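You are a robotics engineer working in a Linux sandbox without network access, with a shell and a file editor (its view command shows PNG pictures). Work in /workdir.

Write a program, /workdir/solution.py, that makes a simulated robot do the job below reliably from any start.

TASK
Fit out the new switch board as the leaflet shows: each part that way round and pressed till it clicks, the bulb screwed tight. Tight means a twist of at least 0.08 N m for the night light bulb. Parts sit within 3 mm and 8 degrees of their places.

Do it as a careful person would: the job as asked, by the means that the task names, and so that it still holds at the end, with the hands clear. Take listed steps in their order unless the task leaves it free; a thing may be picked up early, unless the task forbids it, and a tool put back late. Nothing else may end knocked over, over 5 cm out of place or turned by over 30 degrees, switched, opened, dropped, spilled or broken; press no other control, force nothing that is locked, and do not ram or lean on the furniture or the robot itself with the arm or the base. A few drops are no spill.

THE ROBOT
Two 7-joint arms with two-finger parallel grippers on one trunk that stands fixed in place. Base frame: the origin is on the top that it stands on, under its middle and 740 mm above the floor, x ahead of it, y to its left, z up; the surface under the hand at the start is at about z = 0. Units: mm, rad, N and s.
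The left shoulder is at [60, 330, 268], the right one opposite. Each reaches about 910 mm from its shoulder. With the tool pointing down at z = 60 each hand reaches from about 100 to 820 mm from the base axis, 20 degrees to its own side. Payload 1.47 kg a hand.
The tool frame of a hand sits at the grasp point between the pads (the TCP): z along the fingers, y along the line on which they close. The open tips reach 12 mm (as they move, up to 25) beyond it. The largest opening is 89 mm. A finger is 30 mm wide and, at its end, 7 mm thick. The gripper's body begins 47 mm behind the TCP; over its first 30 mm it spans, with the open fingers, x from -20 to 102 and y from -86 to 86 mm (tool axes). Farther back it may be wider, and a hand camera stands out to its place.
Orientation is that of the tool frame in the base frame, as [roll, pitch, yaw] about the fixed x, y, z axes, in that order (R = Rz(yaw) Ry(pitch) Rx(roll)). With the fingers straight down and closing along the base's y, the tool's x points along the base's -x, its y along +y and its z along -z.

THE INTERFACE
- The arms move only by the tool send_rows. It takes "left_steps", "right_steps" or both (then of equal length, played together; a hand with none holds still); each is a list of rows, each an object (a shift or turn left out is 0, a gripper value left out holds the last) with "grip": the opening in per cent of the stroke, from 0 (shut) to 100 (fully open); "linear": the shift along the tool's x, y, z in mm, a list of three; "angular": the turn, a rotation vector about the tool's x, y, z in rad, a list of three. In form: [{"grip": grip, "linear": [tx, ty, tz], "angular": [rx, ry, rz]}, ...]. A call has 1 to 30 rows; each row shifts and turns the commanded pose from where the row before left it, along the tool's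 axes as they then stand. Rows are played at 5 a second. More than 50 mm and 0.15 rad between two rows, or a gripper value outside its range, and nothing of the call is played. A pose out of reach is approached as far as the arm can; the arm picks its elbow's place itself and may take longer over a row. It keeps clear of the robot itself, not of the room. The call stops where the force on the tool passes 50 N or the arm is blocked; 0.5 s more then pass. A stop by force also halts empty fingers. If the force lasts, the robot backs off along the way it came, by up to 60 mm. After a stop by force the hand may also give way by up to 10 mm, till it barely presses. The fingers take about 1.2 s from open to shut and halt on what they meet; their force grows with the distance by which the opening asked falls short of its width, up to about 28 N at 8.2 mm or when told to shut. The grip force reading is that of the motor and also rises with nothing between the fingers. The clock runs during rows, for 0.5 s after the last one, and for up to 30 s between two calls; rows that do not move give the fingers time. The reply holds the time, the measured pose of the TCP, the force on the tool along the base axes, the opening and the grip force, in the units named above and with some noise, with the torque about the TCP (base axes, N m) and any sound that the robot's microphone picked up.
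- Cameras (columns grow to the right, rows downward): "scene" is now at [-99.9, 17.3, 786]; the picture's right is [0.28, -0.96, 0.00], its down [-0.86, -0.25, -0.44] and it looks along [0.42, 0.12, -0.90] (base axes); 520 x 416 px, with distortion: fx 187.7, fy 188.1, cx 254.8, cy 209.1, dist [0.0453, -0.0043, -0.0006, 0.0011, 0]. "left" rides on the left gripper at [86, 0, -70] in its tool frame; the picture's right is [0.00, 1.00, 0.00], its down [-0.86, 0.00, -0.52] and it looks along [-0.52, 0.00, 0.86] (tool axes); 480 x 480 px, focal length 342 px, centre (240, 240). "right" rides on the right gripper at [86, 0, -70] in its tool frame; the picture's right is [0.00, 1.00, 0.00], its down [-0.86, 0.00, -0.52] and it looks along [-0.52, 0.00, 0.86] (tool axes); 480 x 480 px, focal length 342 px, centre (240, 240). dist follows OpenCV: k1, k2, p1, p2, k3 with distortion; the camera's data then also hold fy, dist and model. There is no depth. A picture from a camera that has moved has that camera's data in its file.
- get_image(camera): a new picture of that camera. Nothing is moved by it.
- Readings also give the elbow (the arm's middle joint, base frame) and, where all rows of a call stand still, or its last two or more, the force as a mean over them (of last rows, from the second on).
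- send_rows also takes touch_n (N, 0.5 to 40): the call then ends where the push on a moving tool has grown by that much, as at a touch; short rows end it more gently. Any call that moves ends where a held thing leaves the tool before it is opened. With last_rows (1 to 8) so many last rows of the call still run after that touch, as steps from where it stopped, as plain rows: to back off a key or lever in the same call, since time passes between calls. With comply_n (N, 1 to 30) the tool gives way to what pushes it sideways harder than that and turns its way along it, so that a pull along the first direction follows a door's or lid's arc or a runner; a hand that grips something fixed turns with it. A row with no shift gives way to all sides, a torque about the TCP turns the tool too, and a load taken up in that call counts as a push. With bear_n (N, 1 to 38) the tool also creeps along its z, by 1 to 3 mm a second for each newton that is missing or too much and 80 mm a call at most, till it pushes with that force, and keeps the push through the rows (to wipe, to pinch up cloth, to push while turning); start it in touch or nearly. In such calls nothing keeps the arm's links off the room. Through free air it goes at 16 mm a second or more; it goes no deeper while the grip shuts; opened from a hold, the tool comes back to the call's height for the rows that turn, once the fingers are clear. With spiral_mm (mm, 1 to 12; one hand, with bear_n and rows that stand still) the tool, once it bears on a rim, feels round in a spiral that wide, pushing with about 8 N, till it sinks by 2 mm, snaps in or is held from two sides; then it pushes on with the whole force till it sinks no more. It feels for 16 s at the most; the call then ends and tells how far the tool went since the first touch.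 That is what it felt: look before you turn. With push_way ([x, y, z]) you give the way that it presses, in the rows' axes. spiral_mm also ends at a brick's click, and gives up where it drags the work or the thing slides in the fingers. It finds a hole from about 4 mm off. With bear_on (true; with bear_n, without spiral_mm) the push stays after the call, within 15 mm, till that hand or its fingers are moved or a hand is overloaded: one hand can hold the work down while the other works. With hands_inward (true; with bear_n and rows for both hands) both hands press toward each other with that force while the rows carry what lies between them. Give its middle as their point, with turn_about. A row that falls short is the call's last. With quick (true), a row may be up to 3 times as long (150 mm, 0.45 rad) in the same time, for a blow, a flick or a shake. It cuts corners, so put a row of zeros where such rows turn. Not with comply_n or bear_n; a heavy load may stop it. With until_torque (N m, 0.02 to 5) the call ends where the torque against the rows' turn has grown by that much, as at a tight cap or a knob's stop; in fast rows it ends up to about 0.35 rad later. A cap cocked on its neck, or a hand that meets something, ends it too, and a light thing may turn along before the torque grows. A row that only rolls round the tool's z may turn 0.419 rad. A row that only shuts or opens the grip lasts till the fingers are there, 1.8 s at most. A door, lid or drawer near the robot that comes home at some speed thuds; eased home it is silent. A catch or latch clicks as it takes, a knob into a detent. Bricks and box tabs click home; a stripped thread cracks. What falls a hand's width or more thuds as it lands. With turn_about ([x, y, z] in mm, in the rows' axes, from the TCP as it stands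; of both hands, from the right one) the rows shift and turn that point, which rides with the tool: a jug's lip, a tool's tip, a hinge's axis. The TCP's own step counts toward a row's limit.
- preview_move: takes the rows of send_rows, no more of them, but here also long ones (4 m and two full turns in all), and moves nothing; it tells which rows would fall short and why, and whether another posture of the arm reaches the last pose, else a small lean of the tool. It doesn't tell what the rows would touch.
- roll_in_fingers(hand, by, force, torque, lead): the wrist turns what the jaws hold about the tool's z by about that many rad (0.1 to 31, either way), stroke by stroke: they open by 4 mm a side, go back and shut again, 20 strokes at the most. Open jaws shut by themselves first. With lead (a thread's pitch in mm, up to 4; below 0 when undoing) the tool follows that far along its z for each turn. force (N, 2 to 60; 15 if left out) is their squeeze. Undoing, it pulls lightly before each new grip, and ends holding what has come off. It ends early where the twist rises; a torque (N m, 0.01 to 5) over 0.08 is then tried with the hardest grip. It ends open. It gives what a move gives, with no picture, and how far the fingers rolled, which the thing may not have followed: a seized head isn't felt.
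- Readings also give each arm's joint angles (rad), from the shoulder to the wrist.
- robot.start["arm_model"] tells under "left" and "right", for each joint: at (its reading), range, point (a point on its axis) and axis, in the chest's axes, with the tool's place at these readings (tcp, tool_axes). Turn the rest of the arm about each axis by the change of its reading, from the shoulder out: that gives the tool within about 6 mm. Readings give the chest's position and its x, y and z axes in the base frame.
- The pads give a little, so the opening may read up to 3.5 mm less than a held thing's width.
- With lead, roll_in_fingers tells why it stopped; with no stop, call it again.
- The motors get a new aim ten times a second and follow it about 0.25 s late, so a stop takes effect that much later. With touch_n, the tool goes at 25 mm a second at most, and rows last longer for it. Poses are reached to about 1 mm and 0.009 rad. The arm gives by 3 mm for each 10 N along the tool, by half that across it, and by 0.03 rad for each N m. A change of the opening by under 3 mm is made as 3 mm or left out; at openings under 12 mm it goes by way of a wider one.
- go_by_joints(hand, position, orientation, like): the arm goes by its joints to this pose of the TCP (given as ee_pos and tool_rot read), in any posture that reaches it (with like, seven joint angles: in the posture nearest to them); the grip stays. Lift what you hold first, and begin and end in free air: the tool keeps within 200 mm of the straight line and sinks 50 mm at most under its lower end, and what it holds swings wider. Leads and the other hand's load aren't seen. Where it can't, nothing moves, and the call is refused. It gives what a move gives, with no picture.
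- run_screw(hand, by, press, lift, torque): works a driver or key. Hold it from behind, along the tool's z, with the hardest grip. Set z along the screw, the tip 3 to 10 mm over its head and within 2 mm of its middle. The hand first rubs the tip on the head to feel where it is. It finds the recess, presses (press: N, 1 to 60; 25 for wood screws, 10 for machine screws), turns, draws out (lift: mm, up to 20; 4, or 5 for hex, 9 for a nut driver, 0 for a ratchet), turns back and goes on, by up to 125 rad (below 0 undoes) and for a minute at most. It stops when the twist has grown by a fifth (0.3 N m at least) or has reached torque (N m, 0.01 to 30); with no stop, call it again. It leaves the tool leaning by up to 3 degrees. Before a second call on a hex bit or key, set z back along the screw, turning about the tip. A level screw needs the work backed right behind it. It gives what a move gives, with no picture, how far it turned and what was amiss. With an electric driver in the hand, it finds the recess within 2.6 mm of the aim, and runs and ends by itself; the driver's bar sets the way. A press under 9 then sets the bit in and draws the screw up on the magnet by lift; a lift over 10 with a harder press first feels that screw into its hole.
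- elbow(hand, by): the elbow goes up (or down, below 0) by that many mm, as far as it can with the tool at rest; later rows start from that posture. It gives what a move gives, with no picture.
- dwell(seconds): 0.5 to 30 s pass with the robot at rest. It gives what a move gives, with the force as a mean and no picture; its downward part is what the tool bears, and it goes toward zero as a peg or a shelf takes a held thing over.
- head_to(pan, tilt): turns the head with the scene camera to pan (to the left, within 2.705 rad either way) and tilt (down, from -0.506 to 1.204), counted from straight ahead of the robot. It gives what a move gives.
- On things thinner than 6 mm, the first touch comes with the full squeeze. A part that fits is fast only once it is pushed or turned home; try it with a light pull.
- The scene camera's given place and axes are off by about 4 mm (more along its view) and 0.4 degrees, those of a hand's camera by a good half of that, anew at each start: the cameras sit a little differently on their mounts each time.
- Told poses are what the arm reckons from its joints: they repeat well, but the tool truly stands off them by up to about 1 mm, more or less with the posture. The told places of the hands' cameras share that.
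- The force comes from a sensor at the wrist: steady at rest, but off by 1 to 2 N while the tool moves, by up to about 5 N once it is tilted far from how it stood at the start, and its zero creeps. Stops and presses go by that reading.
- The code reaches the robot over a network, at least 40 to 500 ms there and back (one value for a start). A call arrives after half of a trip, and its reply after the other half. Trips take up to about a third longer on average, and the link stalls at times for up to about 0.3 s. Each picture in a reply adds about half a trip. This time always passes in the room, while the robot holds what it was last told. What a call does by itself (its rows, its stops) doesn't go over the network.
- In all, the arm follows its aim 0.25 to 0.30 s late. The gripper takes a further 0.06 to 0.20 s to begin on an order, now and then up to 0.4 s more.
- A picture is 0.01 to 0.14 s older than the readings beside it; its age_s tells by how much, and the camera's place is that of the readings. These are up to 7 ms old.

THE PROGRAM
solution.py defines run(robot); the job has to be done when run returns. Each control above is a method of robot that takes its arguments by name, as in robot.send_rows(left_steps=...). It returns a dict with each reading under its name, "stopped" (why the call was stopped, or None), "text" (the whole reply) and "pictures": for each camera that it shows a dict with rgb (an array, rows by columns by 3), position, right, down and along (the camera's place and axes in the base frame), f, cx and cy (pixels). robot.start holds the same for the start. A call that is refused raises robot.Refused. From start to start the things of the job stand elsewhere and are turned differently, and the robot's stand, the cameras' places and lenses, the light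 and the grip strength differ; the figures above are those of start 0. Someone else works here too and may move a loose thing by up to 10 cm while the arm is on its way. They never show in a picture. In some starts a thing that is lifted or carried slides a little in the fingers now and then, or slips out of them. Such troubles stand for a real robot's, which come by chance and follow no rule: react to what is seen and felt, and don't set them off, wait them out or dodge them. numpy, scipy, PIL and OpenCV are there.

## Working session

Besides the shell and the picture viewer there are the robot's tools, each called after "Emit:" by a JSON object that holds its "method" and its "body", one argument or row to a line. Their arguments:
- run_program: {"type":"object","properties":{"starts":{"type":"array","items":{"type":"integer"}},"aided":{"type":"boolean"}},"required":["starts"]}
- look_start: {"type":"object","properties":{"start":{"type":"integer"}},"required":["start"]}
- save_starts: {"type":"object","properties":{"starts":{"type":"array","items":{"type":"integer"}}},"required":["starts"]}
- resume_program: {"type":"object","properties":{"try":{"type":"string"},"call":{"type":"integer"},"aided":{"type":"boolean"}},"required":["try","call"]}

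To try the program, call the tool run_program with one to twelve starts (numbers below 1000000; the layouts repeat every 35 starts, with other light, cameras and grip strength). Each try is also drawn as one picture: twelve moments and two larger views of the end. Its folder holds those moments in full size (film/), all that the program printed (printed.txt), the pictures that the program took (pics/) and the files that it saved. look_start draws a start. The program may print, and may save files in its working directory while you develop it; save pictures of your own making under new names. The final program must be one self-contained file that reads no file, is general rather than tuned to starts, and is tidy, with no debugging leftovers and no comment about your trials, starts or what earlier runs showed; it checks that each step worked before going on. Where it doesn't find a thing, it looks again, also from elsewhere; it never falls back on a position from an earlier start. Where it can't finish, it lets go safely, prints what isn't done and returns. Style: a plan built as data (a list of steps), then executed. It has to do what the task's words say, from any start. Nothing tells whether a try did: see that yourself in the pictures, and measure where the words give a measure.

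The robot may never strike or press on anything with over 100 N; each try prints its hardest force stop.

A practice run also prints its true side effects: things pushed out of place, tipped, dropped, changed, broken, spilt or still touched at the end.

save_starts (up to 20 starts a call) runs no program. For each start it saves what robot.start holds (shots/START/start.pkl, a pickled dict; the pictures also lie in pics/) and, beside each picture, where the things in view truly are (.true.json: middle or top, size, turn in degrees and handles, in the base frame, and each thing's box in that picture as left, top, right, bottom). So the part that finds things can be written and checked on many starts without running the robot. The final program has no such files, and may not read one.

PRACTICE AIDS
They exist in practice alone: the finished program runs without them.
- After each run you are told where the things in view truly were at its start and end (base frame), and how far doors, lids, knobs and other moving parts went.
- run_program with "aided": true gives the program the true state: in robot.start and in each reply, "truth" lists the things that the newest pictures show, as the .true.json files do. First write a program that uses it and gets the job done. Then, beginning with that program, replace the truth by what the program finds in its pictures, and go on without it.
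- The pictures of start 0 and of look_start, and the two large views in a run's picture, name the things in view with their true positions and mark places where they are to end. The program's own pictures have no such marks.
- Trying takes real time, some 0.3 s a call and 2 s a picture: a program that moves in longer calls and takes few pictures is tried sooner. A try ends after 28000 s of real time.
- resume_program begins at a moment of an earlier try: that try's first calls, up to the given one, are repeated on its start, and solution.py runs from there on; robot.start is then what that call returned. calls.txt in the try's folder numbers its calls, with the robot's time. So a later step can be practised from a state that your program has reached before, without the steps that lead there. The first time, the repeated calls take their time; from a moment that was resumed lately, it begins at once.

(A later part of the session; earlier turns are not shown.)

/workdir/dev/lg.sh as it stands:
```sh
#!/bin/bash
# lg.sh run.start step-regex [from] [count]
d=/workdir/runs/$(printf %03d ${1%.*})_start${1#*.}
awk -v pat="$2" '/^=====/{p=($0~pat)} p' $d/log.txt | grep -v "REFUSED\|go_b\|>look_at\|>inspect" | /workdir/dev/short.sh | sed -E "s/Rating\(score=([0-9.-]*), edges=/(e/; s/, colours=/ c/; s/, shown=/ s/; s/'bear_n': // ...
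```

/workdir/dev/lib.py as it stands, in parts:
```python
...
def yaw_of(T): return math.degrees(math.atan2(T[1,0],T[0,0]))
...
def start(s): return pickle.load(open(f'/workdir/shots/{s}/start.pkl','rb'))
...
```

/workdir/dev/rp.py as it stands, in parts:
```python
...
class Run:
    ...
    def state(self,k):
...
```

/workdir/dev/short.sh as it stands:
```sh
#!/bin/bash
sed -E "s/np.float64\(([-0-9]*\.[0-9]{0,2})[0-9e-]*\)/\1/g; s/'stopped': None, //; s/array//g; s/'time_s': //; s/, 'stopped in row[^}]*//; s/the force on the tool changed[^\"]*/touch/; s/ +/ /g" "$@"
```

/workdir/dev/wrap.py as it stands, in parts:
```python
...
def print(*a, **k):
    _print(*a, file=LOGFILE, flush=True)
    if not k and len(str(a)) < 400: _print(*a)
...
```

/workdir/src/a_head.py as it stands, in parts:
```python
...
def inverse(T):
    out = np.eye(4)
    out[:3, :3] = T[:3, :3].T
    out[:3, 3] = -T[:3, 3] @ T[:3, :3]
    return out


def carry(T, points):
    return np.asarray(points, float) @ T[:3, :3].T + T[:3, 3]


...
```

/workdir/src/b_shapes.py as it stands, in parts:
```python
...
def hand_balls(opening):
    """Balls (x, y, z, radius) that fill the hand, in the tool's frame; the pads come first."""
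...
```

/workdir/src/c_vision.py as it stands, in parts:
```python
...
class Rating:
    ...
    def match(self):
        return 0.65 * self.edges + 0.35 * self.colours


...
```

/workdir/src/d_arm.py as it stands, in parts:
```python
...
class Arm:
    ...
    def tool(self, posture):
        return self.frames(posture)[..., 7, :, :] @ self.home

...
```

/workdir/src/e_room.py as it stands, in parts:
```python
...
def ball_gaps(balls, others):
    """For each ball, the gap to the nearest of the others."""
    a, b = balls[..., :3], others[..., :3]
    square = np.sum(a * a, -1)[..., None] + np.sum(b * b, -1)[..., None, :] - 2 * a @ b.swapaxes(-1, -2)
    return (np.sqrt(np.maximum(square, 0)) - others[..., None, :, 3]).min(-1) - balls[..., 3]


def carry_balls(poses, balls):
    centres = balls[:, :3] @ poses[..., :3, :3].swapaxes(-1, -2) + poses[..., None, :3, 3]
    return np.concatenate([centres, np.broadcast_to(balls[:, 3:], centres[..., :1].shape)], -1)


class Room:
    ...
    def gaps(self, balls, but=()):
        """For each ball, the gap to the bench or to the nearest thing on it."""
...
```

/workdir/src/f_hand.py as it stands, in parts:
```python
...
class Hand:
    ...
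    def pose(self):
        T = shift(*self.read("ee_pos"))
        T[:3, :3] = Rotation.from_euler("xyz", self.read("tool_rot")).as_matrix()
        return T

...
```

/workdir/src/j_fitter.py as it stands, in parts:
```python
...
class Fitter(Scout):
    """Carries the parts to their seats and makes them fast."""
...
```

View /workdir/v/a.png

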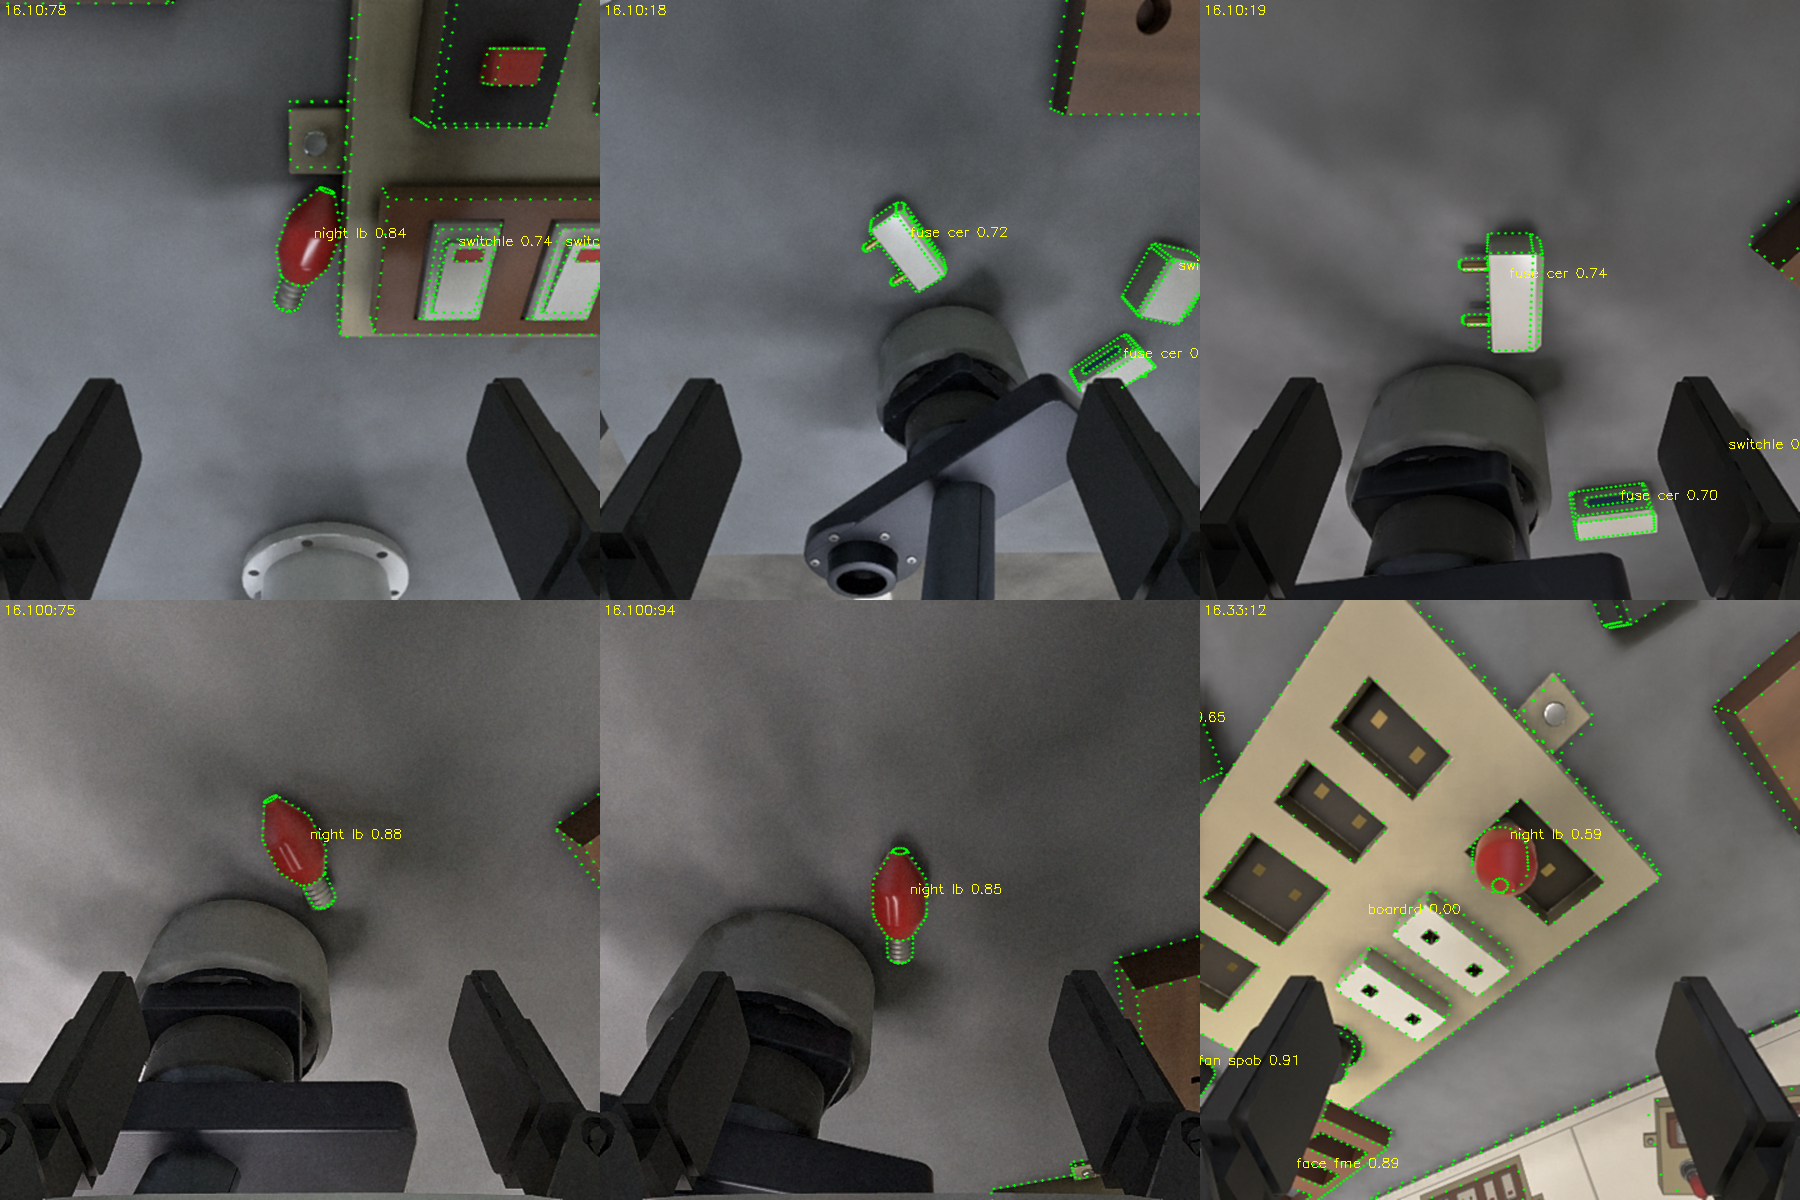

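```bash
cd /workdir && W=130 dev/lg.sh 16.33 "right fuse" 4 60 | grep -v "'grip'\|{'stopped\|<see_hold"; grep REFUSED runs/016_start9/log.txt | sed -n '6p;10p;14p;20p;30p;38p' | cut -c30-
```

```text
 identify 374 fuse_carrier@[336.8 79.1 10. ] up[1.0, 0.0, 0.0] yaw177 m0.86 z1.8 120 fuse_carrier@[336.2 68. 10. ] up[1.0, 0.0, 0.
 <inspect fuse_carrier@[336.8 79.1 10. ] up[1.0, 0.0, 0.0] yaw177 m0.86 z1.8 
 <plan_move Move right cost9.3 w48 open62/62 lean30/60 
 >pick fuse_carrier@[336.8 79.1 10. ] up[1.0, 0.0, 0.0] yaw177 m0.86 z1.8
 #118 pic32 right cpu0
 refit fuse carrier e0.79 c0.79 s1.00
 <confirm fuse_carrier@[336.9 79.2 9.7] up[1.0, 0.0, 0.0] yaw177 m0.86 z1.8
 #120 t214 r 1 [336.4 70.8 82.3] F [-0.1 -1. -0.7] w 62.1 
 #121 t216 r 2 {'touch_n': 6.0} [336.5 71. 30.5] F [-0.1 -1.1 -0.7] w 62.1 
 #123 pic33 right cpu0
 took [ 0.2 -0.1 -0. ] [0.2 0.1 0.1]deg (e0.81 c0.55 s0.83)
 #124 t220 r 1 {'touch_n': 15} [336.9 71.2 45.1] F [-0.1 -1. -1. ] w 48.1 
 #125 t220 r 2 [336.3 70. 91.7] F [-0.1 -1.1 -1.1] w 48.1 
 #128 pic34 right cpu0
 agree 0.70 0.71 [-0.1 0. 0.2] [-0. 0.4 0. ]deg 441
 refit board e0.91 c0.91 s0.44
 <see_seat [-0.4 -0.1 -0.1] [ 0. 0. -0.]deg
 #129 t230 r 2 {'touch_n': 6.0} [ 424.5 -190.9 68.7] F [ 0. -3. -0.6] w 48.1 
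 #130 pic35 right cpu0
 agree 0.70 0.70 [-0. -0. 0.1] [0. 0.2 0. ]deg 441
 refit board e0.86 c0.89 s0.40
 <see_seat [ 0.3 -0.1 0.2] [0. 0. 0.1]deg
 #131 t232 r 1 {'touch_n': 6.0} [ 424.2 -190.7 63.8] F [ 0.2 -2.9 -0.6] w 48.1 
 #132 t234 r 6 {8} [ 424.7 -190.7 60.6] F [-1.6 -4. 6.2] w 48.1 
 #133 t235 r 6 {8} [ 424.7 -190.7 60.5] F [-1.6 -4.1 6.2] w 48.1 
 entered [ 0.3 0.3 11.6] [ 0. 0.4 -0.1]deg
 #134 t242 r 6 {12, 'spiral_mm': 3} [ 424.2 -191. 60.8] F [ 0.7 -2.5 0.6] w 48.1 STOP stopped in row 6 (right hand): it sank and b
 entered [ 0.2 -0.5 11.9] [0.6 0.3 1.1]deg
 entered [ 0.2 -0.5 11.9] [0.6 0.3 1.1]deg
 entered [ 0.2 -0.5 11.9] [0.6 0.3 1.1]deg
 #135 pic36 right cpu0
 agree 0.69 0.69 [ 0. -0. 0.1] [0. 0.1 0. ]deg 441
 entered [ 0.2 -0.5 11.9] [0.6 0.3 1.1]deg
 #136 t243 r 1 [ 423.3 -191.1 90.5] F [ 0. -3. -0.7] w 48.1 
 #137 pic37 right cpu0
 agree 0.71 0.71 [-0. -0. 0.2] [0. 0.3 0. ]deg 441
 refit board e0.90 c0.87 s0.41
 <see_seat [-0.8 -0.3 -0.2] [0. 0. 0.1]deg
 #138 t245 r 1 {'touch_n': 6.0} [ 423.7 -190.4 68.3] F [ 0.1 -2.8 -0.6] w 48.1 
 #139 pic38 right cpu0
 agree 0.69 0.70 [-0. -0. 0.1] [-0. 0.3 -0. ]deg 441
 refit board e0.87 c0.88 s0.40
 <see_seat [0.5 0.4 0.2] [ 0. 0. -0.1]deg
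 #140 t247 r 1 {'touch_n': 6.0} [ 423.8 -190.4 63.6] F [ 0.1 -3. -0.5] w 48.1 
 #141 t248 r 6 {8} [ 424.2 -190.3 60.6] F [-1.5 -4.3 6.1] w 48.1 
 #142 t250 r 6 {8} [ 424.2 -190.3 60.6] F [-1.7 -4.2 6. ] w 48.1 
 entered [-0. -0.1 11.7] [-0.1 0.2 0.4]deg
 #143 t258 r 6 {12, 'spiral_mm': 3} [ 423.7 -191.1 60.2] F [ 0.8 -2.7 0.7] w 48.1 STOP stopped in row 6 (right hand): it sank and 
 entered [-0. -0.7 11.5] [ 0.2 1. -0.2]deg
 entered [-0. -0.7 11.5] [ 0.2 1. -0.2]deg
 entered [-0. -0.7 11.5] [ 0.2 1. -0.2]deg
ere; n [-2.36, 0.59, 2.29, 2.89, 1.77, -0.07, -2.65] [-2.36, 0.81, 2.04, 2.99, 1.37, 0.07, -2.78]
ere; n [-2.36, 0.62, 2.25, 2.9, 1.7, -0.05, -2.66] [-2.36, 0.81, 2.04, 2.99, 1.37, 0.07, -2.78]
ere; n [-2.36, 0.62, 2.25, 2.9, 1.7, -0.05, -2.66] [-2.36, 0.65, 2.22, 2.92, 1.65, -0.03, -2.68]
ere; n [-2.73, 0.52, 2.41, 2.97, 1.56, 0.39, -2.84] [-2.36, 0.81, 2.04, 2.99, 1.37, 0.07, -2.78]
ere; n [-2.73, 0.52, 2.4, 2.97, 1.56, 0.41, -2.86] [-2.36, 0.81, 2.04, 2.99, 1.37, 0.07, -2.78]
ere; n [-2.73, 0.52, 2.4, 2.97, 1.56, 0.41, -2.86] [-2.62, 0.61, 2.29, 2.98, 1.5, 0.31, -2.84]
```

```bash
cd /workdir/dev && cat t18.py t20.py; python3 t18.py 16.33:35,36
```

```text
from rp import *
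ims=[]
for a in sys.argv[1:]:
  n,ks=a.split(':'); r=Run(n)
  for k in map(int,ks.split(',')):
    f,v=r.state(k); th=f.hand.load or min(f.room.loose(),key=lambda t:math.dist(t.middle,f.hand.pose[:3,3])); z=v.zoom(th.middle)
    ims.append(overlay(v,[th],round(8.5/z*32/max(th.kind.shape.radius,20)),th.middle,600,gamma=.8,label=f'{n}:{k}'))
while len(ims)%3: ims.append(ims[0]*0)
Image.fromarray(np.vstack([np.hstack(ims[i:i+3]) for i in range(0,len(ims),3)])).save('../v/a.png')
from rp import *
for n in sys.argv[1:]:
    r=Run(n); prev=None; out=[]
    for k,e in enumerate(r.log):
        h=e['hands'].get(e['camera']); 
        if not h or h['load'] is None: prev=None; continue
        name,p,*_=e['things'][h['load']]; th=Thing(KINDS[name],p)
        t=min([t for t in e['truth'] if name in t['name']],key=lambda t:math.dist(t['centre'],th.middle))
        prev=0 if prev is None else prev+1
        if prev==1: out.append(f"{k+1}{name[:4]} {(t['centre']-th.middle).round().astype(int)} {t['tilt']}")
    print(n,*out,sep=' | ')
```

View /workdir/v/a.png

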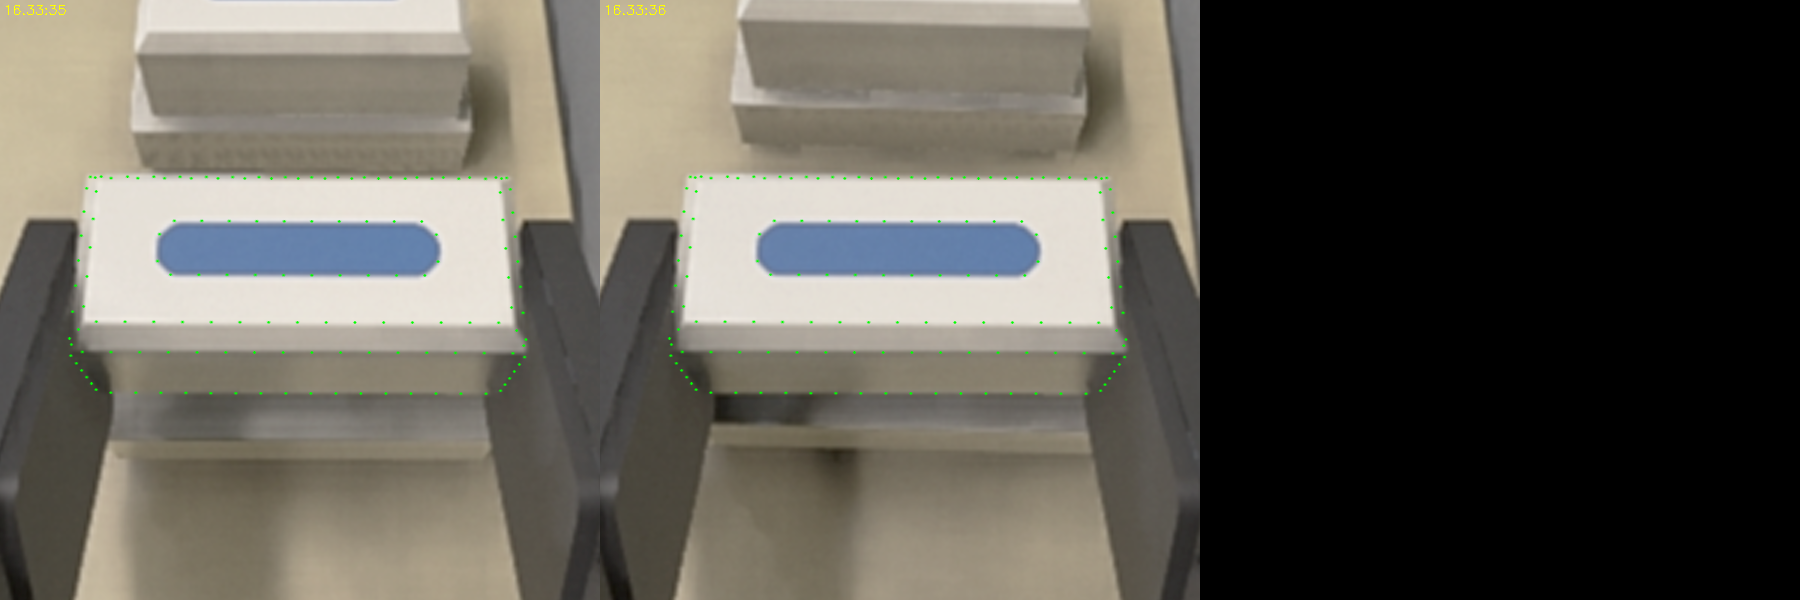

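```bash
cd /workdir/dev && cat > t28.py <<'E'
from rp import *
for a in sys.argv[1:]:
  n,ks=a.split(':'); r=Run(n)
  for k in map(int,ks.split(',')):
    f,v=r.state(k); th=f.hand.load; t=min(f.truth,key=lambda t:math.dist(t['centre'],th.middle)); B=inverse(f.room.board.pose)
    balls=carry_balls(f.hand.pose,hand_balls(f.hand.opening)); g=f.room.gaps(balls,[th])
    print(k,th.middle,{a:b for a,b in t.items() if a in('centre','yaw','tilt')},'board',f.room.board.pose[:3,3],yaw_of(f.room.board.pose),'gap',g.min(),carry(B,balls[g.argmin(),:3]),'hold',carry(f.hand.hold,(0,0,11)))
E
python3 t28.py 16.33:33,34,35,36,37,38,39 | ./short.sh; grep -A1 "spiral_mm" ../runs/016_start33/log.txt | grep "^ *{" | cut -c140-400
```

```text
', 'the right tool went since the first touch': [-0.4, -0.3, 0.3], 'stopped in row 6 (right hand)': 'it sank and bears again, or is held from two sides; the commanded pose is now the measured one'}
', 'the right tool went since the first touch': [-0.5, -0.8, -0.1], 'stopped in row 6 (right hand)': 'it sank and bears again, or is held from two sides; the commanded pose is now the measured one'}Traceback (most recent call last):
  File "/workdir/dev/t28.py", line 5, in <module>
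    f,v=r.state(k); th=f.hand.load; t=min(f.truth,key=lambda t:math.dist(t['centre'],th.middle)); B=inverse(f.room.board.pose)
                                      ~~~^^^^^^^^^^^^^^^^^^^^^^^^^^^^^^^^^^^^^^^^^^^^^^^^^^^^^^^
  File "/workdir/dev/t28.py", line 5, in <lambda>
    f,v=r.state(k); th=f.hand.load; t=min(f.truth,key=lambda t:math.dist(t['centre'],th.middle)); B=inverse(f.room.board.pose)
                                                                                     ^^^^^^^^^
AttributeError: 'NoneType' object has no attribute 'middle'
```

```bash
cd /workdir/dev && python3 t28.py 16.33:34,35,36,37,38,39 | ./short.sh
```

```text
34 [ 409.81 -176.2 103.14] {'centre': [410.0, -176.0, 103.0], 'yaw': -45.0, 'tilt': 0} board [ 373.35 -192.71 -0.49] -45.01761472328699 gap 52.12011832590576 [23.64 10.28 91.32] hold [ 8.31 -0.07 19.08]
35 [ 409.8 -176.32 60.44] {'centre': [410.0, -176.0, 60.0], 'yaw': -45.0, 'tilt': 0} board [ 372.97 -192.49 -0.55] -45.03457744933683 gap 9.44639410010695 [24.11 64.78 48.64] hold [ 8.31 -0.07 19.08]
36 [ 409.28 -176.63 52.56] {'centre': [409.0, -177.0, 52.0], 'yaw': -44.0, 'tilt': 1} board [ 373.13 -192.74 -0.32] -44.97280799995501 gap 1.1147923410499505 [24.21 10.09 40.29] hold [ 8.31 -0.07 19.08]
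37 [ 408.34 -176.76 82.28] {'centre': [409.0, -177.0, 82.0], 'yaw': -44.0, 'tilt': 1} board [ 373.13 -192.74 -0.32] -44.97280799995501 gap 30.812601819727934 [23.71 9.36 69.99] hold [ 8.31 -0.07 19.08]
38 [ 409.01 -175.83 59.99] {'centre': [409.0, -176.0, 60.0], 'yaw': -45.0, 'tilt': 0} board [ 372.41 -192.42 -0.56] -44.897908529512904 gap 8.971200413292205 [23.8 10.46 48.17] hold [ 8.31 -0.07 19.08]
39 [ 408.99 -176.37 52.21] {'centre': [409.0, -176.0, 52.0], 'yaw': -45.0, 'tilt': 1} board [ 373.06 -192.41 -0.32] -44.984961651188556 gap 0.8956568358028489 [23.38 9.6 39.99] hold [ 8.31 -0.07 19.08]
```

```bash
cd /workdir/dev && cat > t24.py <<'E'
from lib import *
import re,ast
st=start(0); f=Fitter(type('F',(),dict(start=st))()); arms={h.side[0]:h.arm for h in f.hands}; seen=[]
for d in sys.argv[1:]:
  L=open(d+'/log.txt').readlines()
  for i,l in enumerate(L):
    if 'REFUSED' in l:
        side=next(x.split()[2] for x in L[i:] if re.match(r'\s*#\d+ t',x)); arm=arms[side]
        a,b=[np.array(ast.literal_eval(x)) for x in re.findall(r'\[[^\]]*\]',l)]
        if abs(a-b).max()>0.16 or any(abs(b-s).max()<.35 for s in seen): continue
        seen.append(b); B=arm.balls(b); H=carry_balls(arm.tool(b),hand_balls(88))
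        print(d[-3:],side,b,arm.tool(b)[:3,3].round(),'5v<3 %.0f 6v<3 %.0f 56v3 %.0f h<4 %.0f hz %.0f'%(ball_gaps(B[arm.link==5],B[arm.link<3]).min(),ball_gaps(B[arm.link==6],B[arm.link<3]).min(),ball_gaps(B[arm.link>=5],B[arm.link==3]).min(),ball_gaps(H,B[arm.link<4]).min(),(H[:,2]-H[:,3]).min()))
E
python3 t24.py ../runs/01[46]_start* | ./short.sh
```

```text
rt0 l [ 1.19 -0.83 -0.96 3.13 0.64 0.38 -1.95] [249. 105. 120.] 5v<3 15 6v<3 44 56v3 39 h<4 114 hz 100
rt0 l [ 1.91 -0.74 -0.68 3.03 1.26 -0.65 0.7 ] [297. 64. 180.] 5v<3 18 6v<3 74 56v3 53 h<4 91 hz 134
rt0 l [ 2.29 -1.13 -0.88 3.08 1.1 -1.07 0.72] [272. 40. 228.] 5v<3 9 6v<3 57 56v3 46 h<4 68 hz 179
rt1 l [ 1.88 -0.35 -0.75 3.16 0.52 -0.77 0.12] [282. 41. 154.] 5v<3 13 6v<3 35 56v3 34 h<4 73 hz 117
rt4 l [ 0.8 -1.15 -0.65 3.06 1.1 0.66 0.14] [300. 109. 295.] 5v<3 14 6v<3 65 56v3 49 h<4 118 hz 225
rt4 l [-0.05 -1.06 -0.09 3.09 1.22 1.47 -0.16] [246. 123. 274.] 5v<3 2 6v<3 57 56v3 44 h<4 77 hz 206
rt5 l [ 0.09 -0.64 -0.11 3.08 1.09 0.7 -2.03] [325. 230. 117.] 5v<3 9 6v<3 59 56v3 46 h<4 113 hz 98
rt5 l [ 1.42 -0.75 -0.97 3.16 0.6 -0.66 2.51] [396. 191. 167.] 5v<3 9 6v<3 35 56v3 34 h<4 77 hz 129
rt5 l [ 1.42 -0.69 -0.46 3.16 1.22 -0.69 2.89] [354. 183. 172.] 5v<3 -18 6v<3 36 56v3 34 h<4 56 hz 133
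rt5 l [ 2.01 -1.1 -0.99 3.07 1.19 -1.23 2.56] [363. 173. 191.] 5v<3 9 6v<3 57 56v3 47 h<4 64 hz 150
rt9 l [-2.36 0.66 2.22 2.92 1.65 -0.03 -2.69] [399. 346. 112.] 5v<3 1 6v<3 43 56v3 67 h<4 46 hz 83
rt9 l [-2.66 0.55 2.35 2.97 1.57 0.34 -2.84] [394. 333. 114.] 5v<3 -3 6v<3 45 56v3 62 h<4 53 hz 81
```

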